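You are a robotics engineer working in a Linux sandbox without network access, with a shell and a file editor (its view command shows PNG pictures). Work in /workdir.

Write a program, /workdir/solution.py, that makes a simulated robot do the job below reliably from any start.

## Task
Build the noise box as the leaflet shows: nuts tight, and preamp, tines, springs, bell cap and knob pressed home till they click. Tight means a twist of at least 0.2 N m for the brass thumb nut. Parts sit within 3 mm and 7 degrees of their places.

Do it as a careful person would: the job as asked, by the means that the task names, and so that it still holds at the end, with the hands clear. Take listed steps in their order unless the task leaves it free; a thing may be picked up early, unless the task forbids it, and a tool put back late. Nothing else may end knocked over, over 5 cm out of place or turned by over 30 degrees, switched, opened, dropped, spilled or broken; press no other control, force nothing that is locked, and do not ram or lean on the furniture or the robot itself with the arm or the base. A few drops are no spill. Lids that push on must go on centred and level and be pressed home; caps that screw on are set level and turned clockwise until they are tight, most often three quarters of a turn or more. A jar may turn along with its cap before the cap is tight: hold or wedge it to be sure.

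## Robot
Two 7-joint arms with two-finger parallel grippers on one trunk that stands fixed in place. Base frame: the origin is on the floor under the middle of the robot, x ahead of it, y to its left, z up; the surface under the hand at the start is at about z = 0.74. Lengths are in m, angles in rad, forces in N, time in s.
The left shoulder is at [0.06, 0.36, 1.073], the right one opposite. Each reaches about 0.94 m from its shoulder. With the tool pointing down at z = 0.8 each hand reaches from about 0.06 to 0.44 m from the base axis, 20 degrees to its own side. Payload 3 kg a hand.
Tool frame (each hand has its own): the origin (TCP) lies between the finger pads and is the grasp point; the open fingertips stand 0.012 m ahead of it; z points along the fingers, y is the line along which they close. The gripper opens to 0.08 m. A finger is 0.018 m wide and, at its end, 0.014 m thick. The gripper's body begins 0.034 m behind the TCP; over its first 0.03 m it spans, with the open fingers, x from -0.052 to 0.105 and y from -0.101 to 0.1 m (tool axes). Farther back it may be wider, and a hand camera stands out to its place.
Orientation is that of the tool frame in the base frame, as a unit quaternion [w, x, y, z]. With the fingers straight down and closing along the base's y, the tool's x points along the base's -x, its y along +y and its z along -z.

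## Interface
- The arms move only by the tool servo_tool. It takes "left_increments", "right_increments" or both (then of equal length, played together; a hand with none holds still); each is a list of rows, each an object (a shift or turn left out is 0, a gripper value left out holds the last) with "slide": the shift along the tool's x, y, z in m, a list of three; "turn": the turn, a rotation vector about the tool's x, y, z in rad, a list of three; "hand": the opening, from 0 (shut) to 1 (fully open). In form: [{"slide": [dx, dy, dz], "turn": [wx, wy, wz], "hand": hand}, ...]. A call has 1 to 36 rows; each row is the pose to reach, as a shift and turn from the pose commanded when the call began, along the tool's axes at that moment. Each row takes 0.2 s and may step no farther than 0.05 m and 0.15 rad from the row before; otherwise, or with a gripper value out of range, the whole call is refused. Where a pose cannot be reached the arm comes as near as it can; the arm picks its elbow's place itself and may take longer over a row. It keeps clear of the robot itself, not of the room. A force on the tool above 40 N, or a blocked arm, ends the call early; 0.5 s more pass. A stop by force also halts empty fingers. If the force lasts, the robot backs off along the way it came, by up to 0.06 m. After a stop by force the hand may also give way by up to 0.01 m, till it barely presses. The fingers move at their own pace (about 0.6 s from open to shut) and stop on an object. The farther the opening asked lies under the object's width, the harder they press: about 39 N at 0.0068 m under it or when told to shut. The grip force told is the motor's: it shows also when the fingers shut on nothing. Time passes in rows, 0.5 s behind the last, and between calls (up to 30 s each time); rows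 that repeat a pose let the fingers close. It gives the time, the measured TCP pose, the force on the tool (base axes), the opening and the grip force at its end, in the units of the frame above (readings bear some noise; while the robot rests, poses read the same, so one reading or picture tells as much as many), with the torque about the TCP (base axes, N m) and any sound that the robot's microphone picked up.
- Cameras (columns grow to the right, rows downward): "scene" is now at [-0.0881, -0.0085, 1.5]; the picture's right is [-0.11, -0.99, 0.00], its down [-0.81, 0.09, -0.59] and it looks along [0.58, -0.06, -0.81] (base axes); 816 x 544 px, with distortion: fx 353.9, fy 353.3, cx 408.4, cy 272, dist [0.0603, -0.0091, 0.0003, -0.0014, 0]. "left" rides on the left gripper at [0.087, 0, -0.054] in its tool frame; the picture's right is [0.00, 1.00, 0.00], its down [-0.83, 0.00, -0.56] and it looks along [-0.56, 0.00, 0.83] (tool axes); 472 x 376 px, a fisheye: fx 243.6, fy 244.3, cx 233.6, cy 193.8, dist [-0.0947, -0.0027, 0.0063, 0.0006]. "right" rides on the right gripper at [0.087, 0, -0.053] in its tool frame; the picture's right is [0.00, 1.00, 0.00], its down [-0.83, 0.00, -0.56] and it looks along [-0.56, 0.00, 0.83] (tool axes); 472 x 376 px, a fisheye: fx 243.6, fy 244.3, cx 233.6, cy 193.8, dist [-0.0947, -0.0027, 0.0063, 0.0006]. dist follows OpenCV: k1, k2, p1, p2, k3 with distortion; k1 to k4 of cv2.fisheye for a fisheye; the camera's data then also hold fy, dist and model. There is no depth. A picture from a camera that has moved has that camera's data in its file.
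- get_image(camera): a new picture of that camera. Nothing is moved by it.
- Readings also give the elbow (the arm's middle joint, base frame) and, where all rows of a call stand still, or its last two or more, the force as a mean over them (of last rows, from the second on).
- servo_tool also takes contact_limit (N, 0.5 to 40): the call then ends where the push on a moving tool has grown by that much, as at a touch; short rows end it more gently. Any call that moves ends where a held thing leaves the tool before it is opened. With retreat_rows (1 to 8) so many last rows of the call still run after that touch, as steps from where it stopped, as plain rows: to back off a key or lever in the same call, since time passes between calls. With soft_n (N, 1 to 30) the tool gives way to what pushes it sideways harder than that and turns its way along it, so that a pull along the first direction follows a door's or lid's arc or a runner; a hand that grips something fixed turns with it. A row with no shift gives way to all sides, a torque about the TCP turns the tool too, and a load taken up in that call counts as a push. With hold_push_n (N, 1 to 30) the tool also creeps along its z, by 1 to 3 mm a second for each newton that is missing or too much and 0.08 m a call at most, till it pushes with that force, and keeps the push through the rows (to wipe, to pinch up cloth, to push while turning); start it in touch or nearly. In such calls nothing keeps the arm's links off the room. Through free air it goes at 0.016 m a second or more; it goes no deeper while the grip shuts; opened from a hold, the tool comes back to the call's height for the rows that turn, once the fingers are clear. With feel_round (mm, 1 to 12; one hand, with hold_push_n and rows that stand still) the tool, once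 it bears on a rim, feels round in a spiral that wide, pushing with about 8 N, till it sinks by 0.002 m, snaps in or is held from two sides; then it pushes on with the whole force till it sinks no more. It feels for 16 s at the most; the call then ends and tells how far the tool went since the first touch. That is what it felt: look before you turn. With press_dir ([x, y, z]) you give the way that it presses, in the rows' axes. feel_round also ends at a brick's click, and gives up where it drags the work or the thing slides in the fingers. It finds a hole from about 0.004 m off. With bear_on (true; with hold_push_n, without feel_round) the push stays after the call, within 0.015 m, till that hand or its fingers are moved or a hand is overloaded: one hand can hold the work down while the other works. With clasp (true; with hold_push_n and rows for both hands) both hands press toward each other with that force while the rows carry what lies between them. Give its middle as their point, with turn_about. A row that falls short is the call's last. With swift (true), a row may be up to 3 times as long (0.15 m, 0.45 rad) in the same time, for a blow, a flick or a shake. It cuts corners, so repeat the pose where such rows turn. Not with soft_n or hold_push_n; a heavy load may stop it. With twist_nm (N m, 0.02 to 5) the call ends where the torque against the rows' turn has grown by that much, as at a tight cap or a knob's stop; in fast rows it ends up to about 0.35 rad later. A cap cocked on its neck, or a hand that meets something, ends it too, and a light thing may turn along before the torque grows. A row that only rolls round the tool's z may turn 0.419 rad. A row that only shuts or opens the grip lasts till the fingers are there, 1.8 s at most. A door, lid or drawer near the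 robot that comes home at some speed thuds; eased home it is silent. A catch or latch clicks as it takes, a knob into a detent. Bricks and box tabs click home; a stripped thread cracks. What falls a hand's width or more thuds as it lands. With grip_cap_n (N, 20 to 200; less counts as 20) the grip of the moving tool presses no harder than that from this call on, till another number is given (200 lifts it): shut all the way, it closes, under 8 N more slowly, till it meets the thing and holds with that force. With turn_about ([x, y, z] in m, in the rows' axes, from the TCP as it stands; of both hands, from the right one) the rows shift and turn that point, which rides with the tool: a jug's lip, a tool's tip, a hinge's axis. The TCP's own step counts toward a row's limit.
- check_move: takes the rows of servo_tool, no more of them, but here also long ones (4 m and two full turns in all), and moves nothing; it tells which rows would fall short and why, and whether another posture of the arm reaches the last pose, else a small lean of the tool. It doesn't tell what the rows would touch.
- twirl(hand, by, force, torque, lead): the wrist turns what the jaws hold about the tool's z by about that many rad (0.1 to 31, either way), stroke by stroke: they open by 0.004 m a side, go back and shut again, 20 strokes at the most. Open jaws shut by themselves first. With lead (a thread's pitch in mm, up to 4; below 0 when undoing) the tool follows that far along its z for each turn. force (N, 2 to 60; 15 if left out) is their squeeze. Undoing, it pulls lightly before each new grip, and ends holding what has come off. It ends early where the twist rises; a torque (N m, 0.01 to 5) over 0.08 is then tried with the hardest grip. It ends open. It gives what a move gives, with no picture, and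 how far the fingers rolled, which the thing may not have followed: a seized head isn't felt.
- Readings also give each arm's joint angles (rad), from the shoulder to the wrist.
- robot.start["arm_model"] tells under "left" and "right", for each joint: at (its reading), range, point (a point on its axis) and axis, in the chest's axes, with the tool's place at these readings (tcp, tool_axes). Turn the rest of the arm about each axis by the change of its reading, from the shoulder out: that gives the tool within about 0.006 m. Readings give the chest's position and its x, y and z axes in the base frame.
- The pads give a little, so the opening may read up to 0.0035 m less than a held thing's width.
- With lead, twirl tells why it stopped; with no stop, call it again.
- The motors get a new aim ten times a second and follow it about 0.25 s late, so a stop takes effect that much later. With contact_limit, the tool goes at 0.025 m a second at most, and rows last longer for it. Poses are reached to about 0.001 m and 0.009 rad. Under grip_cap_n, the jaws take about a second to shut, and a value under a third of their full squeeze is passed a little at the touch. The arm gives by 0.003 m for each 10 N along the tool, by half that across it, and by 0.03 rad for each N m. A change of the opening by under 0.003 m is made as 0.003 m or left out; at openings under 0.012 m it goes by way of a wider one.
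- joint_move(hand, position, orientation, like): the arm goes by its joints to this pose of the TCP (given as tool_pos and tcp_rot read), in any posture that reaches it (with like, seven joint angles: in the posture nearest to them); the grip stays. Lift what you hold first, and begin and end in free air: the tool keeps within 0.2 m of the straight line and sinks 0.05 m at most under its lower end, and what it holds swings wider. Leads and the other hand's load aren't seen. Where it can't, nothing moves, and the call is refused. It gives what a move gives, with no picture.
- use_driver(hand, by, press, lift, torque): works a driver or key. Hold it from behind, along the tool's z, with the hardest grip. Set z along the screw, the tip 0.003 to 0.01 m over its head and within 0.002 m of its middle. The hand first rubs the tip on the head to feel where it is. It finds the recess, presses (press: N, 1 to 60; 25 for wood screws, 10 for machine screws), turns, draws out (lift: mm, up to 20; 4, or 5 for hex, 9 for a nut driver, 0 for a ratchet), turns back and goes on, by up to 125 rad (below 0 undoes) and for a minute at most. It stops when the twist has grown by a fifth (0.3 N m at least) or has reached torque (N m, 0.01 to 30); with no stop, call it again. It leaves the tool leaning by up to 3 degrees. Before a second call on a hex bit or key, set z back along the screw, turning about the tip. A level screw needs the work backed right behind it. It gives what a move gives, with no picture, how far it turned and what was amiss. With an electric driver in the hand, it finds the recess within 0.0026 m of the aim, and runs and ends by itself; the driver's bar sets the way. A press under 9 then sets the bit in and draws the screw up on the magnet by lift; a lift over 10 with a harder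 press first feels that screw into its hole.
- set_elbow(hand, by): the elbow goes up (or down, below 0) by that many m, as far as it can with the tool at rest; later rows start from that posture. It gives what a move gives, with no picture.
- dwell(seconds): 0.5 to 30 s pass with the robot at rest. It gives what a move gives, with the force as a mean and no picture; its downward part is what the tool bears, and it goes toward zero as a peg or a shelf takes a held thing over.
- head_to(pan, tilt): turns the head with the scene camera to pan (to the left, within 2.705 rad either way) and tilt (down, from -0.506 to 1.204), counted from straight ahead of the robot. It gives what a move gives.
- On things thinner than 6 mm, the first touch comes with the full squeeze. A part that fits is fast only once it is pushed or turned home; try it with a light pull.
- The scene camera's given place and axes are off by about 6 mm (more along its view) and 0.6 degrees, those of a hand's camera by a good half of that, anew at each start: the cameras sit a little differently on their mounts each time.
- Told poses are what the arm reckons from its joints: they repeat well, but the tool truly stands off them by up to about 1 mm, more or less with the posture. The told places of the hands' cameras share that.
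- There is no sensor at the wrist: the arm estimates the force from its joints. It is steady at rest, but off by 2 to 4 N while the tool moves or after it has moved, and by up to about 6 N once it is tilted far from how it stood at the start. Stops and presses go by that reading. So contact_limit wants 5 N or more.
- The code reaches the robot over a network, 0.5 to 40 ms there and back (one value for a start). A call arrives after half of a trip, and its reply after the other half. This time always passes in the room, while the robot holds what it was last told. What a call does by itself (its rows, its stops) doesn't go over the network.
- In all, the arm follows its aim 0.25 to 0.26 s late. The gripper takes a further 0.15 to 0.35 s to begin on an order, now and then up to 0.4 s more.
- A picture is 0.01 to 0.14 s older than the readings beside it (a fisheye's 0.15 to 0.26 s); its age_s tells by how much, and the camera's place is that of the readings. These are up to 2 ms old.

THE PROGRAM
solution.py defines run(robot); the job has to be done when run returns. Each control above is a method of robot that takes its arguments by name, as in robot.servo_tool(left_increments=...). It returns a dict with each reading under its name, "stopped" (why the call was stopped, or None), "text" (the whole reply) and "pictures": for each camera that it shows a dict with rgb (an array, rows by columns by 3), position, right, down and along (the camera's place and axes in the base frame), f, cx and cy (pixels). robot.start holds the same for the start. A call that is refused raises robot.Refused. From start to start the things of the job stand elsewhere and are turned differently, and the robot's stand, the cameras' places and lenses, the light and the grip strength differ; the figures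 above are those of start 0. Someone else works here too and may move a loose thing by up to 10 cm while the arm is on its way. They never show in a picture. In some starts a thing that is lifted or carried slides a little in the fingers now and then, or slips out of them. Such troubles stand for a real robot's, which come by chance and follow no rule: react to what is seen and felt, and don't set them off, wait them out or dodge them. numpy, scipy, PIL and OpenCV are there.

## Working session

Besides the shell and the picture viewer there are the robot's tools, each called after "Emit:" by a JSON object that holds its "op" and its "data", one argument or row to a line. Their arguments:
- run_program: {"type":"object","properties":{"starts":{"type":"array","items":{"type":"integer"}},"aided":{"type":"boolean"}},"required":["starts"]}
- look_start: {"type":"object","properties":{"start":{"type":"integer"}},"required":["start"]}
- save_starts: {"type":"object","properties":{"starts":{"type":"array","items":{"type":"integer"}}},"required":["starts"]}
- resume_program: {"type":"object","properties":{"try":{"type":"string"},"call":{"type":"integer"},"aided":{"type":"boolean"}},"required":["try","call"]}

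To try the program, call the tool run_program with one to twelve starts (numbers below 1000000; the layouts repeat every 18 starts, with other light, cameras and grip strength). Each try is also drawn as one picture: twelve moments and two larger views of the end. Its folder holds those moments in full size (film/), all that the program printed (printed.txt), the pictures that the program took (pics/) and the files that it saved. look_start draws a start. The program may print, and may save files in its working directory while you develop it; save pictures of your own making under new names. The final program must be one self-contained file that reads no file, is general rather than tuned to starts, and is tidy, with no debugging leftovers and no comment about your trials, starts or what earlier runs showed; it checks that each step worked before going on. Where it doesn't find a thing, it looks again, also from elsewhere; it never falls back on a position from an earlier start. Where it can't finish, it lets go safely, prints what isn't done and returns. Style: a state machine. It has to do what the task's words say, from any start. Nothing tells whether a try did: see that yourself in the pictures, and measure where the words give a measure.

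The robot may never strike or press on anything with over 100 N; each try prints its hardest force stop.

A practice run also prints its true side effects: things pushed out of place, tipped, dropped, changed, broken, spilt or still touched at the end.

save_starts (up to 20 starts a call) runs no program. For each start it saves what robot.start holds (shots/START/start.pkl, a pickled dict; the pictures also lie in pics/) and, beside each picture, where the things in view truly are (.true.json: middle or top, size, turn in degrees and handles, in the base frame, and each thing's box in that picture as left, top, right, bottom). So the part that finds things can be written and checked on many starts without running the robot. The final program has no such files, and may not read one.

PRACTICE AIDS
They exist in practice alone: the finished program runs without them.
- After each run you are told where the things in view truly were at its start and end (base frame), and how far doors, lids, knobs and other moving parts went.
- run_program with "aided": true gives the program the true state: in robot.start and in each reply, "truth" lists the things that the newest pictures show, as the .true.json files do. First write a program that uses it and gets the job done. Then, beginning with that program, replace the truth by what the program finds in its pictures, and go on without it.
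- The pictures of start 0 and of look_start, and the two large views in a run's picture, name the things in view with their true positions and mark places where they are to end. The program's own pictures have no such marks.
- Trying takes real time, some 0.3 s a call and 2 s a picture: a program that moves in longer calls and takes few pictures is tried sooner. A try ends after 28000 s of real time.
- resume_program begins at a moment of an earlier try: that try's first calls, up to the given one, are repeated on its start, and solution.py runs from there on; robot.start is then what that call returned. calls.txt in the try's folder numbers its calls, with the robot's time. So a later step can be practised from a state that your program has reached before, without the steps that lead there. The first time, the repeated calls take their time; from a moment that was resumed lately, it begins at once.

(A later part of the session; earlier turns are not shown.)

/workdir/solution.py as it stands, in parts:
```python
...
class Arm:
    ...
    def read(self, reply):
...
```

```bash
cd /workdir; cat dev/src/80_build.py
```

```text
# -------------------------------------------------------------------------------- state machine

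@dataclass
class Job:
    """One part to fit: where it sits on its host, in millimetres, and how it goes on.

    It first meets the host entry over its seat, and is in its hole once it is lower than inside.
    """

    kind: Kind
    host: Kind
    seat: tuple
    entry: float
    inside: float
    clicks: bool = False


THREAD = 6.0
JOBS = [Job(BATTERY, CASE, (*BATTERY_FRAME, FLOOR), 5, 2.5),
        Job(PREAMP, CASE, (*PREAMP_FRAME, FLOOR), 5, 4, clicks=True),
        Job(PUCK, CASE, (*PUCK_FRAME, FLOOR), 5, 2.5),
        Job(BOARD, CASE, (0, 0, DECK), 22, 19),
        *[Job(NUT, CASE, (*STUDS[k], DECK + THREAD), 11, 7) for k in (0, 3, 2, 1)],
        *[Job(SPRING, BOARD, (*peg, 2), 9.5, 7, clicks=True) for peg in PEGS],
        *[Job(tine, BOARD, (*hole, 3.5), 14.5, 11, clicks=True) for tine, hole in zip(TINE, HOLES)],
        Job(BELL, BOARD, (*POST, 10), 13, 9),
        Job(KNOB, BOARD, (*SHAFT, 1), 10, 7.5, clicks=True),
        Job(CAP, BOARD, (*POST, 28), 9, 6.5, clicks=True)]


class State(Enum):
    SURVEY = auto()
    FIND_BOX = auto()
    CHOOSE = auto()
    SEARCH = auto()
    LOCATE = auto()
    PICK = auto()
    CARRY = auto()
    SET_DOWN = auto()
    ALIGN = auto()
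    INSERT = auto()
    VERIFY = auto()
    TIGHTEN = auto()
    RECOVER = auto()
    FINISH = auto()
    DONE = auto()


class Builder:
    """The state machine. Each state is the method of its name, which returns the next state."""

    PATIENCE = 14
    STATIONS = [(-0.42, -0.11), (-0.42, 0.09), (-0.21, 0.09), (-0.21, -0.11), (0.0, -0.11),
                (0.0, 0.09), (0.21, 0.09), (0.42, 0.09), (0.42, -0.11), (0.21, -0.11)]

    def __init__(self, robot):
        self.robot = robot
        self.arms = left, right = Arm(robot, "left"), Arm(robot, "right")
        left.other, right.other = right, left
        self.arm, self.world, self.jobs = left, None, list(JOBS)
        self.part = self.origin = self.held = self.width = None
        self.surveyed, self.box_lost, self.setbacks, self.misses = False, False, 0, 0
        self.last_seen, self.shunned, self.mirages = None, [], []

    def run(self):
        state = State.SURVEY
        while state is not State.DONE:
            try:
                state = getattr(self, state.name.lower())()
            except (Trouble, self.robot.Refused) as trouble:
                print(f"{self.job.kind.name}, {state.name.lower()}: {trouble}")
                self.setbacks += 1
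                state = State.RECOVER if self.setbacks <= self.PATIENCE else State.FINISH

    @property
    def job(self):
        return self.jobs[0]

    @property
    def seat(self):
        host = next(body for body in self.world.assembly if body.kind is self.job.host)
        return host.pose @ shift(MM * np.array(self.job.seat))

    @property
    def height_left(self):
        """How far the held part is over its seat."""
        return (self.arm.tool @ self.held)[2, 3] - self.seat[2, 3]

    def visit(self, tools, costs, arms=None):
        """Takes a picture from the best of some tool poses, or returns None if none is in reach."""
        terrain = self.world.terrain()
        options = [(*arm.best_posture(tools, costs, terrain), arm) for arm in arms or self.arms]
        cost, _, q, arm = min(options, key=lambda option: option[0])
        if cost == np.inf:
            return None
        self.arm = arm
        arm.travel(q, terrain)
        return arm.look()

    def look_down(self, x, y, arms=None, height=0.28):
        return self.visit(*overhead(place(self.world.mat @ shift([x, y, height])), self.world.terrain()), arms)

    def track(self, view, carried=()):
        self.box_lost = self.world.track([view], carried) < 0.3
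        if self.box_lost:
            raise Trouble("the box is not where it was")

    def look_closely(self, body, earlier=()):
        """Two more pictures of a body, from different sides."""
        views, terrain = list(earlier), self.world.terrain()
        for _ in range(2):
            views.append(self.visit(*viewpoints(body.centre, body.shape.radius, terrain, views)))
            if views[-1] is None:
                raise Trouble("no way to look at it")
        return views[-2:]

    # ---- finding things

    def survey(self):
        self.world, views = World(self.find_mat()), []
        for arm, stations in zip(self.arms, (self.STATIONS[:5], self.STATIONS[:4:-1])):
            seen = [view for view in (self.look_down(x, y, [arm]) for x, y in stations) if view]
            views += seen + self.calibrate_camera(arm, seen)
        self.world.explore(views)
        self.surveyed, self.setbacks = True, 0
        return State.CHOOSE

    def find_mat(self):
        picture = self.robot.start["pictures"]["scene"]
        for pan, tilt_down in ((0.0, 0.95), (-0.35, 0.95), (0.35, 0.95), (0.0, 0.7), (0.0, 1.15)):
            level = along(Z, TABLE + MAT_THICKNESS)
            mat = Chart([View(picture, Mount())], level, (0.1, 1.0), (-0.9, 0.7)).mat()
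            if mat is not None:
                return mat
            self.robot.head_to(pan=pan, tilt=tilt_down)
            picture = self.robot.get_image(camera="scene")["pictures"]["scene"]
        raise Trouble("the mat is not in sight")

    def calibrate_camera(self, arm, seen):
        """Looks at the case with the hand turned various ways, to learn how the camera sits."""
        case = self.world.case
        self.world.find_box(best_views(place(self.world.mat), seen, [], 2))
        views, over = best_views(case.centre, seen, [], 1), shift(place(case.pose) + 0.165 * Z)
        for yaw, pitch in ((0, 0), (0.7, 0), (1.5, 0), (-0.7, 0), (-1.5, 0), (0, 0.45), (0, -0.25)):
            tools = along(X, 0.12 * pitch) @ over @ tool_down(np.array([yaw]), pitch)
            views.append(self.visit(tools, np.zeros(1), [arm]))
        views = [view for view in views if view]
        for guess in (case.pose, case.pose @ CASE.twin):
            case.pose, arm.mount.offset = guess, np.zeros(6)
            if len(views) > 4 and calibrate(case, views) > 0.55:
                return views[1:2]
        raise Trouble(f"the {arm.side} camera does not agree with itself")

    def find_box(self):
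        """Looks for the box from above after it has been lost from sight."""
        arms = self.arms if self.held is None else [self.arm]
        views = [view for view in (self.look_down(x, 0.0, arms, 0.36) for x in (-0.1, 0.1)) if view]
        if views:
            self.world.find_box(views)
            self.box_lost = self.world.track(views) < 0.3
        if self.box_lost:
            raise Trouble("the box is not in sight")
        return State.RECOVER

    def choose(self):
        """Picks out the part for the next job: one that lies level and has given no trouble."""
        if not self.jobs:
            return State.FINISH
        parts = [body for body in self.world.loose if body.kind is self.job.kind]
        if not parts:
            return State.SEARCH
        self.part = min(parts, key=lambda body: self.shunned.count(body) + tilt(body.pose) / 2)
        return State.LOCATE

    def search(self):
        """Looks all over the bench for a part, beginning where it was last seen."""
        world, kind, views = self.world, self.job.kind, []
        stations = self.STATIONS + DICE.uniform(-0.04, 0.04, (len(self.STATIONS), 2))
        if self.last_seen is not None:
            last = apply(inverse(world.mat), self.last_seen[None])[0, :2]
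            stations = [last + [0.03, 0], last - [0.05, 0.04], *stations[np.argsort(gap(stations, last))]]
        for x, y in stations:
            view = self.look_down(x, y)
            if view is not None:
                views.append(view)
                world.track([view])
            if len(views) > 1:
                world.find([kind], views[-4:], world.ground(), self.mirages + world.lookalikes())
            if any(body.kind is kind for body in world.loose):
                return State.CHOOSE
        self.mirages, self.setbacks = [], self.setbacks + 3
        raise Trouble("it is nowhere in sight")

    def locate(self):
        """Measures the part from close by, and checks that its neighbours are where they were."""
        world, part, views = self.world, self.part, []
        self.last_seen = part.centre
        for _ in range(2):
            views += self.look_closely(part, views)
            others = [body for body in world.bodies if body is not part]
            finder = Finder(part.kind, world.ground(), views, others)
            found, merit = finder.locate(place(part.pose @ along(Z, part.kind.height * MM)), [part.pose])
            if not 0.9 < merit < 1.4:
                break
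        if merit < PLAUSIBLE:
            world.loose.remove(part)
            self.mirages.append(part)
            world.find([part.kind], views, world.ground(), self.mirages + world.lookalikes())
            raise Trouble("it is not where it was")
        part.pose = found.pose
        world.review(part, views)
        return State.PICK

    # ---- handling things

    def pick(self):
        world, part = self.world, self.part
        self.shunned.append(part)
        grasp = plan_grasp(part, self.seat, self.arms, world)
        if grasp is None:
            raise Trouble("no way to take it")
        arm = self.arm = grasp.arm
        terrain, held = world.terrain(), inverse(grasp.tool) @ part.pose
        if part.kind is BOARD and self.hover_over_seat(held, grasp.width):  # the board will hide the case
            self.track(arm.look())
        self.hover(grasp.tool, grasp.q, terrain, opening=grasp.width + FINGER_GAP)
        level = tilt(part.pose) < DEG
        spread = leeway([1.5, 1.5, 0.15 if level else 0.4], [0.05, 0.05, 0.01 if part.kind.round else 1] if level else 1.5)
        seen = Body(part.shape, part.pose)
        if refine(seen, [arm.look()], spread, shift(part.centre), world.bodies_but(part), (4, 3, 2, 1.5)) < 0.3:
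            raise Trouble("it has moved")
        part.pose = seen.pose
        tool = part.pose @ inverse(held)
        arm.go(along(Z, 0.03) @ tool)
        arm.go(tool, step=5 * MM, contact_limit=9)
        arm.grip(0.0, grip_cap_n=200)
        if not -4.5 * MM < arm.opening - grasp.width < 2 * MM or arm.opening < 2 * MM:
            arm.grip(grasp.width + FINGER_GAP)
            raise Trouble("the fingers missed it")
        self.take(held, grasp.width)
        arm.rise(0.03, step=0.01)
        self.check_hold()
        if part.kind is BOARD:
            world.clutter.append(world.footprint(part))
        self.setbacks += grasp.relay
        return State.SET_DOWN if grasp.relay else State.CARRY

    def hover(self, tool, q, terrain, height=HOVER, opening=None):
        """Brings the tool over a pose that a posture near q reaches."""
        goal = along(Z, height) @ tool
        self.arm.travel(self.arm.kinematics.solve(goal[None], q[None], False, 10)[0][0], terrain)
        if opening is not None:
            self.arm.grip(opening)

    def take(self, held, width):
        self.world.loose.remove(self.part)
        self.origin, self.held, self.width, self.misses = self.part.pose, held, width, 0
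        self.arm.load, self.arm.clicked = apply(held, self.part.shape.tips), False

    def let_go(self):
        """Opens the fingers and draws them clear; the part counts as loose where it was left."""
        self.part.pose = self.arm.tool @ self.held
        self.arm.grip(self.width + FINGER_GAP - 2 * MM)
        self.held, self.arm.load = None, self.arm.load[:0]
        self.world.loose.append(self.part)
        self.arm.rise(HOVER, step=0.012)

    def check_hold(self):
        self.last_seen = place(self.arm.tool)
        if self.arm.opening < max(self.width - 6 * MM, 2 * MM):
            self.held, self.arm.load = None, self.arm.load[:0]
            raise Trouble("it slipped out of the fingers")

    def hover_over_seat(self, held, width):
        """Brings the hand to where a part so held would hang over its seat; tells if it can get there."""
        terrain, tools = self.world.terrain(), spun(self.job.kind, self.seat, 10) @ inverse(held)
        costs = terrain.crowding(tools, width, width + FINGER_GAP - 2 * MM)
        cost, tool, q = self.arm.best_posture(tools, costs, terrain, HOVER)
        if cost < np.inf:
            self.hover(tool, q, terrain, (self.job.entry + 12) * MM)
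        return cost < np.inf

    def carry(self):
        self.check_hold()
        return State.ALIGN if self.hover_over_seat(self.held, self.width) else State.SET_DOWN

    def set_down(self):
        """Puts the part on an open patch, or back on its battens or into its rack."""
        self.check_hold()
        kind, terrain = self.job.kind, self.world.terrain()
        if kind.raised[1]:
            tools = self.origin[None] @ inverse(self.held)
            cost, tool, q = self.arm.best_posture(tools, np.zeros(1), terrain, HOVER)
        else:
            cost, tool, q = plan_set_down(kind, self.held, self.width, self.arm, self.world)
        if cost == np.inf:
            raise Trouble("no place to set it down")
        self.hover(tool, q, terrain, 0.025)
        self.check_hold()
        self.arm.lower(0.027)
        self.let_go()
        return State.LOCATE

    # ---- fitting things

    def sight(self, touching=False):
        """Measures the host, and the part in the fingers, in one picture."""
        arm, view = self.arm, self.arm.look()
        self.check_hold()
        self.part.pose = arm.tool @ self.held
        if self.job.kind is not BOARD:
            self.track(view, [self.part])
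        fit_in_hand(self.part, view, touching)
        self.held = inverse(arm.tool) @ self.part.pose

    def tool_over_seat(self, height):
        seat = self.seat
        if self.job.kind.round:
            seat = seat @ turn(Z, heading(inverse(seat) @ self.arm.tool @ self.held))
        return along(Z, height * MM) @ seat @ inverse(self.held)

    def align(self):
        for _ in range(3):
            self.sight()
            off = gap(place(self.arm.tool @ self.held)[:2], place(self.seat)[:2])
            if off < 1.5 * MM and tilt(self.arm.tool @ self.held) < 2 * DEG:
                break
            self.arm.go(self.tool_over_seat(self.job.entry + 12), step=0.01)
        return State.INSERT

    def insert(self):
        arm, job = self.arm, self.job
        for step in (4 * MM, 2 * MM):
            arm.go(self.tool_over_seat(job.entry + 3), step=step)
        arm.lower(self.height_left + 3 * MM)
        if self.height_left > job.inside * MM and self.misses % 2 and job.kind is not BELL:
            arm.press(10, feel_round=2.5)
        if self.height_left < job.inside * MM:
            for force in (22, 30) if job.clicks else (14,):
                if not arm.clicked and (job.clicks or self.height_left > 1.5 * MM):
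                    arm.press(force)
        self.check_hold()
        if arm.clicked if job.clicks else self.height_left < 2.5 * MM:
            self.let_go()
            return State.VERIFY
        self.misses += 1
        touching = self.height_left > job.inside * MM
        if touching:
            self.held = inverse(arm.tool) @ along(Z, job.entry * MM - self.height_left) @ arm.tool @ self.held
            self.sight(touching=True)
        arm.rise((job.entry + 3) * MM - self.height_left, step=3 * MM)
        if self.misses < 4:
            if not touching:
                self.sight()
            return State.INSERT
        raise Trouble("it does not go in")

    def verify(self):
        """Checks that the part sits in its place now that it is let go."""
        if not self.arm.clicked and not self.sits(0.0):
            raise Trouble("it does not sit in its place")
        self.part.pose = self.seat
        self.world.loose.remove(self.part)
        self.world.fitted.append(self.part)
        return State.TIGHTEN if self.job.kind is NUT else self.next_job()

    def sits(self, depth):
        """Whether pictures show the part on its seat, or by depth under it."""
        views = [self.arm.look()]
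        for _ in range(2):
            self.world.track(views)
            seat = self.seat @ along(Z, -depth)
            body = Body(self.part.shape, seat)
            share = refine(body, views, leeway([0.7, 0.7, 3], [2, 2, 1]), others=self.world.bodies_but(self.part))
            off = inverse(seat) @ body.pose
            if share > 0.4 and gap(place(off), 0) < 2.2 * MM and tilt(off) < 5 * DEG:
                return True
            views = self.look_closely(body)
        return False

    def tighten(self):
        arm, tool, q, sweep = plan_sweep(self.part, self.arms, self.world)
        self.arm, loose, turned = arm, 0.035, 0.0
        self.hover(tool, q, self.world.terrain(), opening=loose)
        self.track(arm.look())
        arm.go(pose(tool[:3, :3], place(self.seat) + (16 - THREAD) * MM * Z), step=5 * MM, contact_limit=9)
        start, tight = arm.q[6], False
        while not tight and turned < 55:
            arm.roll(sweep, 0.0, twist_nm=0.25, grip_cap_n=20)
            if arm.opening < 0.02:
                raise Trouble("the fingers missed the nut")
            stiff, turned = bool(arm.stopped), turned + start - arm.q[6]
            arm.roll(arm.q[6] - start + 0.3 * stiff, loose)
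            if stiff:
                arm.read(self.robot.twirl(hand=arm.side, by=0.6, lead=1.0, torque=0.35))
                tight, turned = "rose to the torque" in arm.stopped, turned + 0.6
                if not tight:
                    arm.roll(arm.q[6] - start, loose)
        arm.rise(HOVER, step=0.012)
        if not tight or not self.sits(THREAD * MM):
            raise Trouble("the nut is not tight")
        self.part.pose = self.seat @ along(Z, -THREAD * MM)
        return self.next_job()

    def next_job(self):
        self.jobs.pop(0)
        self.part = self.last_seen = None
        self.setbacks, self.shunned, self.mirages = 0, [], []
        return State.CHOOSE

    # ---- getting out of trouble

    def recover(self):
        if self.held is not None:
            self.check_hold()
        elif self.arm.opening < 0.03:
            self.arm.grip(self.arm.opening + FINGER_GAP)
        if self.arm.tool[2, 3] < TABLE + 0.2:
            self.arm.back_out()
        if not self.surveyed:
            return State.SURVEY
        if self.box_lost:
            return State.FIND_BOX
        if self.held is not None:
            return State.SET_DOWN if self.misses >= 4 and self.job.kind.tipping > 0 else State.CARRY
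        return State.TIGHTEN if self.part in self.world.fitted else State.CHOOSE

    def finish(self):
        """Puts down what is still held, takes the hands clear and tells what is not done."""
        steps = [self.set_down] * (self.held is not None)
        steps += [lambda arm=arm: arm.park(self.world.terrain()) for arm in self.arms if self.world]
        for step in steps:
            try:
                step()
            except (Trouble, self.robot.Refused) as trouble:
                print(f"finishing: {trouble}")
        print("Not done: " + ", ".join(job.kind.name for job in self.jobs) if self.jobs else "The noise box is built.")
        return State.DONE


def run(robot):
    Builder(robot).run()
```

```bash
cd /workdir; cat dev/src/00_head.py dev/src/10_kin.py dev/src/20_shapes.py
```

```text
"""Builds the noise box of the leaflet with two arms and their hand cameras.

Parts are found by colour, measured by fitting their outlines to pictures, and fitted one after
the other by a state machine (Builder). Lengths are in metres, except that shapes are given in
millimetres. Poses are 4 x 4 matrices; most functions take whole stacks of them.
"""
import copy
import functools
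import itertools
import math
from dataclasses import dataclass
from enum import Enum, auto

import cv2
import numpy as np
from scipy.spatial.transform import Rotation

MM = 1e-3
DEG = math.pi / 180
X, Y, Z = np.eye(3)
DOWN = np.diag([-1.0, 1.0, -1.0, 1.0])
DICE = np.random.default_rng(0)


class Trouble(Exception):
    """A step did not go as planned."""


# ------------------------------------------------------------------------------------- geometry

def dot(a, b):
    return np.einsum("...k,...k->...", a, b)


def unit(v):
    return v / np.maximum(gap(v, 0), 1e-12)[..., None]


def rotation(v):
    v = np.asarray(v, float)
    return Rotation.from_rotvec(v.reshape(-1, 3)).as_matrix().reshape(v.shape + (3,))


def rotation_vector(R):
    return Rotation.from_matrix(R).as_rotvec()


def nearest_rotation(M):
    u, _, vt = np.linalg.svd(M)
    return u @ vt


def pose(R, p):
    R, p = np.asarray(R, float), np.asarray(p, float)
    T = np.zeros(np.broadcast_shapes(R.shape[:-2], p.shape[:-1]) + (4, 4))
    T[..., :3, :3], T[..., :3, 3], T[..., 3, 3] = R, p, 1
    return T


def shift(p):
    return pose(np.eye(3), p)


def along(axis, distance):
    return shift(np.multiply.outer(distance, axis))


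def turn(axis, angle):
    return pose(rotation(np.multiply.outer(angle, axis)), np.zeros(3))


def displacement(x):
    return pose(rotation(x[..., 3:]), x[..., :3])


def inverse(T):
    R = T[..., :3, :3].swapaxes(-1, -2)
    return pose(R, -(R @ T[..., :3, 3:])[..., 0])


def apply(T, points):
    return points @ T[..., :3, :3].swapaxes(-1, -2) + T[..., None, :3, 3]


def place(T):
    return T[..., :3, 3]


def tilt(T):
    """The angle between a pose's z axis and the vertical."""
    return np.arccos(np.clip(T[..., 2, 2], -1, 1))


def heading(T):
    return np.arctan2(T[..., 1, 0], T[..., 0, 0])


def gap(a, b):
    apart = np.asarray(a) - b
    return np.sqrt(dot(apart, apart))


def grid(*values):
    """Every combination of the values, as one flat array for each."""
    return [g.ravel() for g in np.meshgrid(*values, indexing="ij")]


def span(low, high, step):
    return np.linspace(low, high, max(2, math.ceil(abs(high - low) / step) + 1))


def tool_down(yaw, pitch=0.0):
    """Fingers down, turned by yaw, and leaning by pitch so that the camera rises."""
    return turn(Z, yaw) @ turn(Y, pitch) @ DOWN


# ----------------------------------------------------------------------------------- kinematics

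class Kinematics:
    """Forward and inverse kinematics of one arm, and balls that cover its links."""

    RADII = MM * np.array([95, 80, 75, 110, 80, 80, 105, 75, 80, 85, 65, 60, 45, 45, 35, 35])
    HAND_BALLS = MM * np.array([[0, 0, -205], [0, 0, -120], [0, 70, -65], [0, -70, -65], [88, 0, -62], [0, 0, -10]])

    def __init__(self, start, side):
        model = start["arm_model"][side]
        chest, axes = np.array(start["chest position"]), np.array(start["chest axes"]).T
        self.at = np.array(model["at"])
        self.low, self.high = np.array(model["range"]).T
        self.points = np.array(model["point"]) @ axes.T + chest
        self.axes = unit(np.array(model["axis"]) @ axes.T)
        self.tool = pose(nearest_rotation(axes @ np.array(model["tool_axes"]).T),
                         axes @ model["tcp"] + chest)
        self.shoulder = self.points[1]
        self.rest = np.array([0.0, 0.2, 0.0, 2.0, 0.0, 0.9, (self.low[6] + self.high[6]) / 2])
        self.skew = np.array([np.cross(np.eye(3), axis) for axis in self.axes])

    def forward(self, q):
        """The tool's pose, with every joint's point and axis."""
        R, t = np.tile(np.eye(3), (len(q), 1, 1)), np.zeros((len(q), 3))
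        points, axes = [], []
        for point, axis, K, angle in zip(self.points, self.axes, self.skew, (q - self.at).T):
            points.append(R @ point + t)
            axes.append(R @ axis)
            angle = angle[:, None, None]
            R = R @ (np.eye(3) + np.sin(angle) * K + (1 - np.cos(angle)) * (K @ K))
            t = points[-1] - R @ point
        return pose(R, t) @ self.tool, np.stack(points, 1), np.stack(axes, 1)

    def balls(self, q):
        tool, points, _ = self.forward(q)
        shoulder, upper, elbow, wrist = (points[:, k] for k in (1, 2, 3, 5))
        links = [shoulder - drop * Z for drop in (0.3, 0.2, 0.1, 0.0)]
        links += [(shoulder + upper) / 2, upper, elbow, (2 * elbow + wrist) / 3,
                  (elbow + 2 * wrist) / 3, wrist]
        return np.concatenate([np.stack(links, 1), apply(tool, self.HAND_BALLS)], 1)

    def room(self, balls, others):
        """The least gap that the arm leaves to itself and to the other arm's balls."""
        def between(mine, theirs, centres):
            apart = gap(balls[:, mine, None], centres[:, None, theirs])
            return (apart - self.RADII[mine, None] - self.RADII[theirs]).min((1, 2))

        return np.minimum.reduce([between(np.s_[9:], np.s_[:5], balls),
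                                  between(np.s_[12:], np.s_[5:9], balls),
                                  between(np.s_[4:], np.s_[:], others)])

    def strain(self, q):
        """How awkward postures are, and the gradient of that."""
        weight = np.array([0.0, 0.0, 0.25, 0.0, 0.1, 0.0, 0.03])
        low = self.low + [0.4, 0.3, 0.4, 1.0, 0.4, 0.4, 0.7]
        high = self.high - [0.4, 0.3, 0.4, 0.35, 0.4, 0.3, 0.7]
        over = np.maximum(q - high, 0) - np.maximum(low - q, 0)
        steep = np.array([6.0, 8.0, 6.0, 14.0, 6.0, 8.0, 4.0])
        off = q - self.rest
        return (weight * off ** 2 + steep * over ** 2).sum(1), 2 * (weight * off + steep * over)

    def solve(self, goals, q, relax=True, steps=26):
        """Postures near the seeds q for the goals, and whether each reaches its goal."""
        low, high = self.low + [0.1, 0.1, 0.1, 0.55, 0.1, 0.15, 0.2], self.high - [0.1, 0.1, 0.1, 0.2, 0.1, 0.1, 0.2]
        for step in range(steps + 1):
            tool, points, axes = self.forward(q)
            twist = rotation_vector(goals[..., :3, :3] @ tool[:, :3, :3].swapaxes(1, 2))
            error = np.hstack([place(goals) - place(tool), 0.3 * twist])
            if step == steps:
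                break
            J = np.concatenate([np.cross(axes, place(tool)[:, None] - points), 0.3 * axes], 2)
            pull = np.zeros_like(q)
            if relax and step < steps - 5:
                pull = np.clip(-0.12 * self.strain(q)[1], -0.2, 0.2)
            error -= np.einsum("njk,nj->nk", J, pull)
            damped = J.swapaxes(1, 2) @ J + 2e-4 * np.eye(6)
            move = pull + (J @ np.linalg.solve(damped, error[..., None]))[..., 0]
            move /= np.maximum(1, np.abs(move).max(1) / 0.5)[:, None]
            q = np.clip(q + move, low, high)
        return q, np.linalg.norm(error, axis=1) < MM

    def seeds(self, goals, swivel):
        """Rough postures for the goals, with the elbow swung aside by swivel."""
        q = np.tile(self.rest, (len(goals), 1))
        reach = place(goals @ along(Z, -0.2)) - self.shoulder
        q[:, 0] = np.arctan2(reach[:, 1], reach[:, 0]) * np.sign(self.axes[0, 2]) - swivel
        q[:, 1] += 0.5 * abs(swivel)
        q[:, 2] = swivel
        tool, _, axes = self.forward(q)
        have, want = tool[:, :3, 1], goals[:, :3, 1]
        roll = np.arctan2((want * np.cross(axes[:, 6], have)).sum(1), (want * have).sum(1))
        q[:, 6] = np.clip(q[:, 6] + roll, self.low[6], self.high[6])
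        return q


# --------------------------------------------------------------------------------------- shapes

COMPASS = np.array([[math.cos(angle), math.sin(angle), rise]
                    for angle in np.arange(0.1, math.tau, math.tau / 16) for rise in (-3, -0.2, 0.2, 3)])


@dataclass
class Solid:
    """An upright box or cylinder in a shape's frame. Its sizes are given in millimetres."""

    half: tuple
    low: float
    high: float
    at: tuple = (0, 0)
    round: bool = False

    def __post_init__(self):
        self.centre = MM * np.array([*self.at, (self.low + self.high) / 2])
        self.size = MM * np.array([*self.half, (self.high - self.low) / 2])

    def depth(self, points):
        """How deep the points lie inside; negative outside."""
        off = np.abs(points - self.centre)
        if self.round:
            return np.minimum(self.size[0] - np.hypot(off[..., 0], off[..., 1]),
                              self.size[2] - off[..., 2])
        return (self.size - off).min(-1)

    def rim(self, step):
        """Points round the upright faces, and the outward direction at each."""
        if self.round:
            angle = np.linspace(0, math.tau, max(10, round(math.tau * self.size[0] / step)), False)
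            out = np.stack([np.cos(angle), np.sin(angle), 0 * angle], 1)
            return self.centre * [1, 1, 0] + self.size[0] * out, out
        points, normals = [], []
        for out in (X, Y, -X, -Y):
            side = np.cross(Z, out)
            length = abs(side @ self.size)
            count = max(3, round(2 * length / step))
            run = np.linspace(-length, length, 2 * count + 1)[1::2]
            points.append(self.centre * [1, 1, 0] + out * self.size + np.outer(run, side))
            normals.append(np.tile(out, (count, 1)))
        return np.vstack(points), np.vstack(normals)

    def skin(self, step):
        x, y, z = grid(span(-self.size[0], self.size[0], step),
                       span(-self.size[1], self.size[1], step), [-self.size[2], self.size[2]])
        ends = np.stack([x, y, z], 1) + self.centre
        rim = self.rim(step)[0]
        walls = [rim + z * Z for z in span(self.low * MM, self.high * MM, step)]
        return np.vstack([ends[self.depth(ends) > -1e-6]] + walls)


def cylinder(radius, low, high, at=(0, 0)):
    return Solid((radius, radius), low, high, at, True)


class Shape:
    """Solids for clearance and sight, and sample points on the edges that show in pictures."""

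    def __init__(self, solids, step, colours=(), coarse=False):
        self.solids, self.step, self.colours = solids, step * MM, colours
        self.hull = np.vstack([solid.skin(4 * MM) for solid in solids])
        self.cloud = self.hull if coarse else np.vstack([solid.skin(1.4 * MM) for solid in solids])
        self.centre = (self.cloud.min(0) + self.cloud.max(0)) / 2
        self.radius = gap(self.cloud, self.centre).max()
        self.tips = self.hull[np.unique((self.hull @ COMPASS.T).argmax(0))]
        self.sharp, self.limbs = np.zeros((0, 17)), np.zeros((0, 6))

    def add(self, *columns):
        """Edge samples: point, tangent, way out, the two faces that meet, colour and shade."""
        count = len(columns[0])
        block = np.hstack([np.broadcast_to(np.atleast_1d(c), (count, np.atleast_1d(c).shape[-1]))
                           for c in columns])
        self.sharp = np.vstack([self.sharp, block])

    def outline(self, solid, colour=-1, top=True, bottom=True, step=None, chamfer=0.0):
        """Adds the edges and limbs of a solid, which may have a chamfer round its foot."""
        step = step * MM if step else self.step
        rim, out = solid.rim(step)
        for shown, height, face in ((top, solid.high, Z), (bottom, solid.low + chamfer, -Z)):
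            if shown:
                self.add(rim + height * MM * Z, np.cross(Z, out), out + face, out, face, colour, 0)
        heights = span(solid.low * MM, solid.high * MM, step / 2)[1:-1:2]
        for height in heights:
            if solid.round:
                limbs = [[*solid.centre[:2], height, solid.size[0], side, colour] for side in (-1, 1)]
                self.limbs = np.vstack([self.limbs, limbs])
            else:
                out = np.array([X + Y, X - Y, Y - X, -X - Y])
                corners = solid.centre * [1, 1, 0] + out * solid.size + height * Z
                self.add(corners, Z, out, out * X, out * Y, colour, 0)
        return self

    def mark(self, solid, shade=0, face=Z, colour=-1, step=None):
        """Adds the rim of a hole or patch; shade is 1 if it is lighter inside and -1 if darker."""
        rim, out = solid.rim(step * MM if step else self.step)
        self.add(rim + solid.high * MM * Z, np.cross(Z, out), out, face, face, colour, shade)
        return self

    def sketch(self):
        """A copy with only some of the painted edge samples, for quick comparisons."""
        sketch = copy.copy(self)
        sharp, limbs = self.sharp[self.sharp[:, 15] >= 0], self.limbs[self.limbs[:, 5] >= 0]
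        stride = 1 + 2 * ((len(sharp) + len(limbs)) // 150)
        sketch.sharp, sketch.limbs = sharp[::stride], limbs[::stride]
        return sketch

    def edges(self, eye):
        """For each eye: points, ways across the edges, which show, and which are outline."""
        point, tangent, out, first, second = (self.sharp[:, k:k + 3] for k in range(0, 15, 3))
        sight = unit(eye[:, None] - point)
        facing = [dot(sight, face) > 0.03 for face in (first, second)]
        across = unit(np.cross(tangent, sight))
        across *= np.sign(dot(across, out))[..., None]
        centre, radius, side = self.limbs[:, :3], self.limbs[:, 3:4], self.limbs[:, 4:5]
        toward = (eye[:, None] - centre) * [1, 1, 0]
        cosine = np.minimum(radius / (gap(toward, 0)[..., None] + 1e-9), 1)
        toward = unit(toward)
        aside = cosine * toward + side * np.sqrt(1 - cosine ** 2) * np.cross(Z, toward)
        seen = cosine[..., 0] < 0.5
        return (np.concatenate([point + 0 * sight, centre + radius * aside], 1),
                np.concatenate([across, aside], 1),
                np.concatenate([facing[0] | facing[1], seen], 1),
                np.concatenate([(facing[0] ^ facing[1]) | (self.sharp[:, 16] != 0), seen], 1))

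    @property
    def paints(self):
        return np.concatenate([self.sharp[:, 15], self.limbs[:, 5]]).astype(int)

    @property
    def shades(self):
        return np.concatenate([self.sharp[:, 16], 0 * self.limbs[:, 5]])

    def depth(self, points):
        return np.max([solid.depth(points) for solid in self.solids], 0)


@dataclass(eq=False)
class Body:
    shape: Shape
    pose: np.ndarray
    kind: object = None

    @property
    def centre(self):
        return apply(self.pose, self.shape.centre[None])[0]

    @property
    def frame(self):
        return self.pose @ shift(self.shape.centre)


STUDS = [(-103, -53), (-103, 53), (103, -53), (103, 53)]
PEGS = [(-48, 48), (0, 48), (48, 48)]
HOLES = [(-65 + 26 * k, 10) for k in range(6)]
POST, SHAFT = (-42, -38), (48, -40)
PREAMP_FRAME, PUCK_FRAME, BATTERY_FRAME = (-58, 0), (0, 8), (58, 14)
FLOOR, RIM, DECK = 10.0, 40.0, 45.0
TINES = {"red": 115, "orange": 105, "yellow": 95, "green": 85, "blue": 75, "purple": 65}


def case_shape():
    """The case: x to the right, y away from the robot, z up from its underside."""
    outside = Solid((118, 68), 0, RIM)
    frames = [(Solid((18.4, 25.3), FLOOR, 15, PREAMP_FRAME), Solid((15.6, 22.7), FLOOR, 15, PREAMP_FRAME)),
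              (cylinder(22.4, FLOOR, 15, PUCK_FRAME), cylinder(18.6, FLOOR, 15, PUCK_FRAME)),
              (Solid((29.1, 16.4), FLOOR, 15, BATTERY_FRAME), Solid((26.1, 13.7), FLOOR, 15, BATTERY_FRAME))]
    pins = [cylinder(2.8, RIM, 62, at) for at in STUDS] + [cylinder(2.9, 46, 56, SHAFT)]
    walls = [Solid((118, 4), 0, RIM, (0, y)) for y in (-64, 64)]
    walls += [Solid((4, 68), 0, RIM, (x, 0)) for x in (-114, 114)]
    walls += [Solid((7.5, 7.5), 0, RIM, at) for at in STUDS]
    shape = Shape([Solid((118, 68), 0, FLOOR), cylinder(11, FLOOR, 38, SHAFT), cylinder(4.7, 38, 46, SHAFT)]
                  + walls + pins + [outer for outer, _ in frames], 12, ("walnut",))
    shape.outline(outside, 0)
    for outer, inner in frames:
        shape.mark(outer, 1, step=7).mark(inner, -1, step=7)
    for pin in pins:
        shape.outline(pin, bottom=False, step=3)
    return shape


def board_shape():
    """The soundboard in the axes of the case, z up from its top face."""
    plate, bridge = Solid((118, 68), -5, 0), Solid((80, 9), 0, 18, (0, 10))
    post = [cylinder(6, 0, 24, POST), cylinder(2.8, 24, 37, POST)]
    pegs = [cylinder(3, 1.5, 11.5, at) for at in PEGS]
    washers = [cylinder(9.5, 0, 1.5, at) for at in PEGS]
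    shape = Shape([plate, bridge] + post + pegs + washers, 12, ("wood", "walnut"))
    shape.outline(plate, 0, bottom=False).outline(bridge, 1, step=9)
    shape.outline(post[0], step=5).outline(post[1], bottom=False, step=4)
    for washer in washers:
        shape.mark(washer, step=5)
    for x, y in HOLES:
        shape.mark(cylinder(2.9, 0, 18, (x, y)), -1).mark(cylinder(4.8, -1, 0, (x, -5.5)))
    return shape


def nut_shape():
    disc, boss = cylinder(12.3, 4, 14), cylinder(8, 0, 4)
    shape = Shape([disc, boss], 2.5, ("brass",)).outline(disc, 0, chamfer=0.6).outline(boss, top=False, step=3)
    return shape.mark(cylinder(3.1, 0, 14), -1).mark(cylinder(3.1, -1, 0), -1, -Z)


def plain_shape(radius, height, colour):
    """A knob or cap: closed on top, with a bore underneath."""
    body = cylinder(radius, 0, height)
    shape = Shape([body], radius / 5, (colour,)).outline(body, 0).mark(cylinder(3, -1, 0), -1, -Z)
    return shape.mark(body, 1, colour=0) if colour == "white" else shape


def bell_shape():
    body = cylinder(23.9, 0, 18)
    return Shape([body], 4, ("copper",)).outline(body, 0).mark(cylinder(3.4, 0, 18), -1, step=1.5)


def puck_shape():
    body = cylinder(17.7, 0, 24)
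    shape = Shape([body], 3.5, ("teal",)).outline(body, 0, chamfer=1.0)
    return shape.mark(cylinder(14.8, 0, 24), step=5).mark(cylinder(9.3, 0, 24), 1)


def battery_shape():
    body = Solid((23.8, 13), 0, 17)
    shape = Shape([body], 4, ("black", "yellow")).outline(body, 0, chamfer=0.9)
    return shape.mark(Solid((21.3, 7.3), 0, 17, (-0.7, 0)), 1, colour=1)


def preamp_shape():
    body = Solid((15, 22), 0, 19)
    return Shape([body], 4, ("green",)).outline(body, 0, chamfer=1.1)


def spring_shape():
    base, coil = cylinder(9.85, 0, 13.5), cylinder(8.4, 13.5, 58.7)
    shape = Shape([base, coil], 2.5, ("black", "steel"))
    return shape.outline(base, 0).outline(coil, 1, bottom=False, step=4)


def tine_shape(colour):
    foot, collar, rod = cylinder(2.5, 0, 15), cylinder(7.5, 15, 40), cylinder(2.5, 40, TINES[colour])
    shape = Shape([foot, collar, rod], 2.5, (colour, "brass")).outline(collar, 0)
    return shape.outline(rod, 1, bottom=False, step=5).outline(foot, top=False, bottom=False, step=4)


def mat_shape():
    body = Solid((400, 160), -9, 0)
    return Shape([body], 25, ("mat",), coarse=True).outline(body, 0, bottom=False)


def leaflet_shape():
    """The sheet, y up along it from its foot and z out of its face, with its darkest drawing."""
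    sheet = Solid((212, 152), -3, 0, (0, 152))
    shape = Shape([sheet, Solid((212, 4), 0, 12, (0, 0))], 16, ("paper", "wood"), coarse=True)
    return shape.outline(sheet, 0, bottom=False).mark(Solid((60, 34), -1, 0, (100, 47)), -1, colour=1, step=9)
```

```bash
cd /workdir; dev/build.sh dev/log.py dev/skip.py; python -c "import ast;ast.parse(open('solution.py').read())"; cat dev/log.py dev/skip.py dev/build.sh
```

```text
# ---- development logging
import pickle as _pk, time as _tm, traceback as _tb, resource as _rs
_LOG = open("log.txt", "w", buffering=1); _SNAP = []; _S = {"n": 0, "clock": 0.0, "B": None, "state": "", "truth": []}
_print = print
def _say(*a):
    _LOG.write("%4d %6.0f %s\n" % (_S["n"], _S["clock"], " ".join(str(x) for x in a)))
def print(*a):
    _say("!!", *a)
def _f(v, d=1): return "(" + ",".join(("%." + str(d) + "f") % x for x in np.ravel(v)) + ")"
class _Proxy:
    def __init__(s, r): s.r, s.start, s.Refused = r, r.start, r.Refused
    def __getattr__(s, name):
        def call(**kw):
            _S["n"] += 1
            rep = getattr(s.r, name)(**kw)
            _S["clock"] = rep.get("clock", _S["clock"])
            if rep.get("truth"): _S["truth"] = rep["truth"]
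            side = kw.get("hand") or ("left" if "left_increments" in kw else "right" if "right_increments" in kw else None)
            opts = {k: v for k, v in kw.items() if k in ("hold_push_n", "feel_round", "contact_limit", "twist_nm", "torque")}
            if side and (rep.get("stopped") or rep.get("heard") or "hold_push_n" in opts or any("out of reach" in k for k in rep)):
                _say("     .", name, side, opts, "z%.4f" % rep[side + "_tool_pos"][2], "F" + _f(rep[side + "_contact_force"], 0), "o%.1f" % (1e3 * rep[side + "_opening"]),
                     str(rep.get("stopped") or "")[:70], rep.get("heard") or "", [k for k in rep if "out of reach" in k] or "")
            return rep
        return call
def _world():
    W = _S["B"].world
    if W is None: return None
    return dict(mat=W.mat, case=W.case and W.case.pose, leaflet=W.leaflet and W.leaflet.pose, loose=[(b.kind.name, b.pose) for b in W.loose], fitted=[(b.kind.name, b.pose) for b in W.fitted],
                mounts={a.side: a.mount.offset for a in _S["B"].arms}, gains={a.side: a.mount.gain for a in _S["B"].arms})
def _dump():
    W = _S["B"].world
    _pk.dump(dict(snaps=_SNAP, clutter=W and W.clutter, start={k: v for k, v in _S["B"].robot.start.items() if k != "pictures"}), open("snap.pkl", "wb"))
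def _err(body):
    key = body.kind.name.split()[-1] if body.kind not in TINE else body.kind.name
    T = [t for t in _S["truth"] if key in t["name"] and body.kind is not CAP]
    if not T: return ""
    t = min(T, key=lambda t: gap(t["centre"], body.centre))
    return "err" + _f((body.centre - t["centre"]) * 1e3) + " t%.0f/%.0f" % (tilt(body.pose) / DEG, t["tilt"])
def _at(body):
    return body.kind.name + _f(apply(inverse(_S["B"].world.mat), body.centre[None])[0] * 1e3, 0) + "t%.0f" % (tilt(body.pose) / DEG)
def _wrap(owner, name, after):
    old = owner[name] if isinstance(owner, dict) else getattr(owner, name)
    def new(*a, **k):
        r = old(*a, **k); after(r, *a, **k); return r
    owner.__setitem__(name, new) if isinstance(owner, dict) else setattr(owner, name, new)
def _looked(view, arm):
    B = _S["B"]; view.n = _S["n"]
    _SNAP.append(dict(n=_S["n"], side=arm.side, tool=arm.tool, q=arm.q, opening=arm.opening, state=_S["state"], job=len(JOBS) - len(B.jobs), world=_world(), held=B.held, width=B.width,
                      part=B.part and B.part.pose, truth=_S["truth"]))
_wrap(Arm, "look", _looked)
def _located(r, finder, seed, hints=()):
    if _S["state"] == "LOCATE": _say("    locate", _at(r[0]), "m%.2f" % r[1], _err(r[0]), "v", [v.n for v in finder.views])
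_wrap(Finder, "locate", _located)
def _planned(g, part, *a):
    _say("    grasp", None if g is None else "%s c%.1f w%.0f lean %.0f/%.0f at%s %s" % (g.arm.side, g.cost, g.width * 1e3, 180 - tilt(g.tool) / DEG, 180 - tilt(inverse(part.pose) @ g.tool) / DEG,
         _f(place(inverse(part.pose) @ g.tool) * 1e3, 0), "RELAY" * g.relay))
_wrap(globals(), "plan_grasp", _planned)
_wrap(globals(), "plan_sweep", lambda r, *a: _say("    sweep", r[0].side, "%.1f" % r[3]))
_wrap(globals(), "calibrate", lambda r, case, views: _say("    calib %.2f" % r, _f(place(case.pose) * 1e3), _f(views[0].mount.offset * ([1e3] * 3 + [1 / DEG] * 3)), len(views)))
def _delta(name, owner, get, label):
    old = owner[name] if isinstance(owner, dict) else getattr(owner, name)
    def new(*a, **k):
        body = get(*a); before = body.pose.copy(); c = body.centre; r = old(*a, **k)
        if label != "refine" or _S["state"] in ("PICK", "VERIFY", "TIGHTEN") and body.shape not in (CASE.shape, BOARD.shape) or body.shape is BOARD.shape and _S["B"].job.kind is BOARD and _S["state"] in ("PICK", "VERIFY"):
            _say("    " + label, _f(r, 2), "d" + _f((body.centre - c) * 1e3), "r" + _f(rotation_vector(body.pose[:3, :3] @ before[:3, :3].T) / DEG), _err(body) if body.kind and label != "track" else "")
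        return r
    owner.__setitem__(name, new) if isinstance(owner, dict) else setattr(owner, name, new)
_delta("track", World, lambda W, *a: W.case, "track")
_delta("fit_in_hand", globals(), lambda part, *a: part, "in hand")
_delta("refine", globals(), lambda body, *a: body, "refine")
def _depth(label):
    def after(r, arm, *a, **k):
        B = _S["B"]
        if B.held is not None and _S["state"] == "INSERT":
            _say("    " + label, a, k or "", "left %.1f" % (B.height_left * 1e3), "off" + _f((place(arm.tool @ B.held) - place(B.seat))[:2] * 1e3), "CLICK" * arm.clicked)
    return after
_wrap(Arm, "lower", _depth("lower")); _wrap(Arm, "press", _depth("press"))
def _state(name):
    old = getattr(Builder, name.lower())
    def new(B):
        _S["state"] = name; cpu = _tm.process_time()
        if name in ("CHOOSE",) and B.jobs: _say("== %d %s" % (len(JOBS) - len(B.jobs), B.job.kind.name)); _dump()
        elif name != "CHOOSE": _say("  " + name)
        try:
            r = old(B)
        except (Trouble, B.robot.Refused) as e:
            _S.setdefault("troubles", []).append("%d%s" % (len(JOBS) - len(B.jobs), name[:3].lower()))
            if globals().get("DEV_SKIP") and B.setbacks >= DEV_SKIP and B.held is None and B.surveyed and len(B.jobs) > 1 and B.job.kind is not BOARD:
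                print("SKIP", B.job.kind.name, e); _S.setdefault("skipped", []).append(B.job.kind.name); B.next_job(); B.setbacks = -1
            raise
        if name == "SURVEY":
            for b in B.world.loose: _say("    seen", _at(b))
            _say("    missing", [k.name for k in LOOSE if B.world.missing(k)])
        return r
    setattr(Builder, name.lower(), new)
for _st in State:
    if _st is not State.DONE: _state(_st.name)
def run(robot):
    B = _S["B"] = Builder(_Proxy(robot))
    if "DEV_JOBS" in globals(): B.jobs = [JOBS[k] for k in DEV_JOBS]
    try:
        B.run()
    except Exception:
        _say(_tb.format_exc()); _print(_tb.format_exc()[-400:])
    _dump()
    _print("left %d skipped %s troubles %s cpu %.0f mem %d" % (len(B.jobs), _S.get("skipped"), " ".join(_S.get("troubles", []))[:200], _tm.process_time(), _rs.getrusage(0).ru_maxrss // 1024))
DEV_SKIP = 4
#!/bin/bash
# usage: dev/build.sh [extra files]  -> solution.py
cd /workdir; cat dev/src/*.py "$@" > solution.py
```

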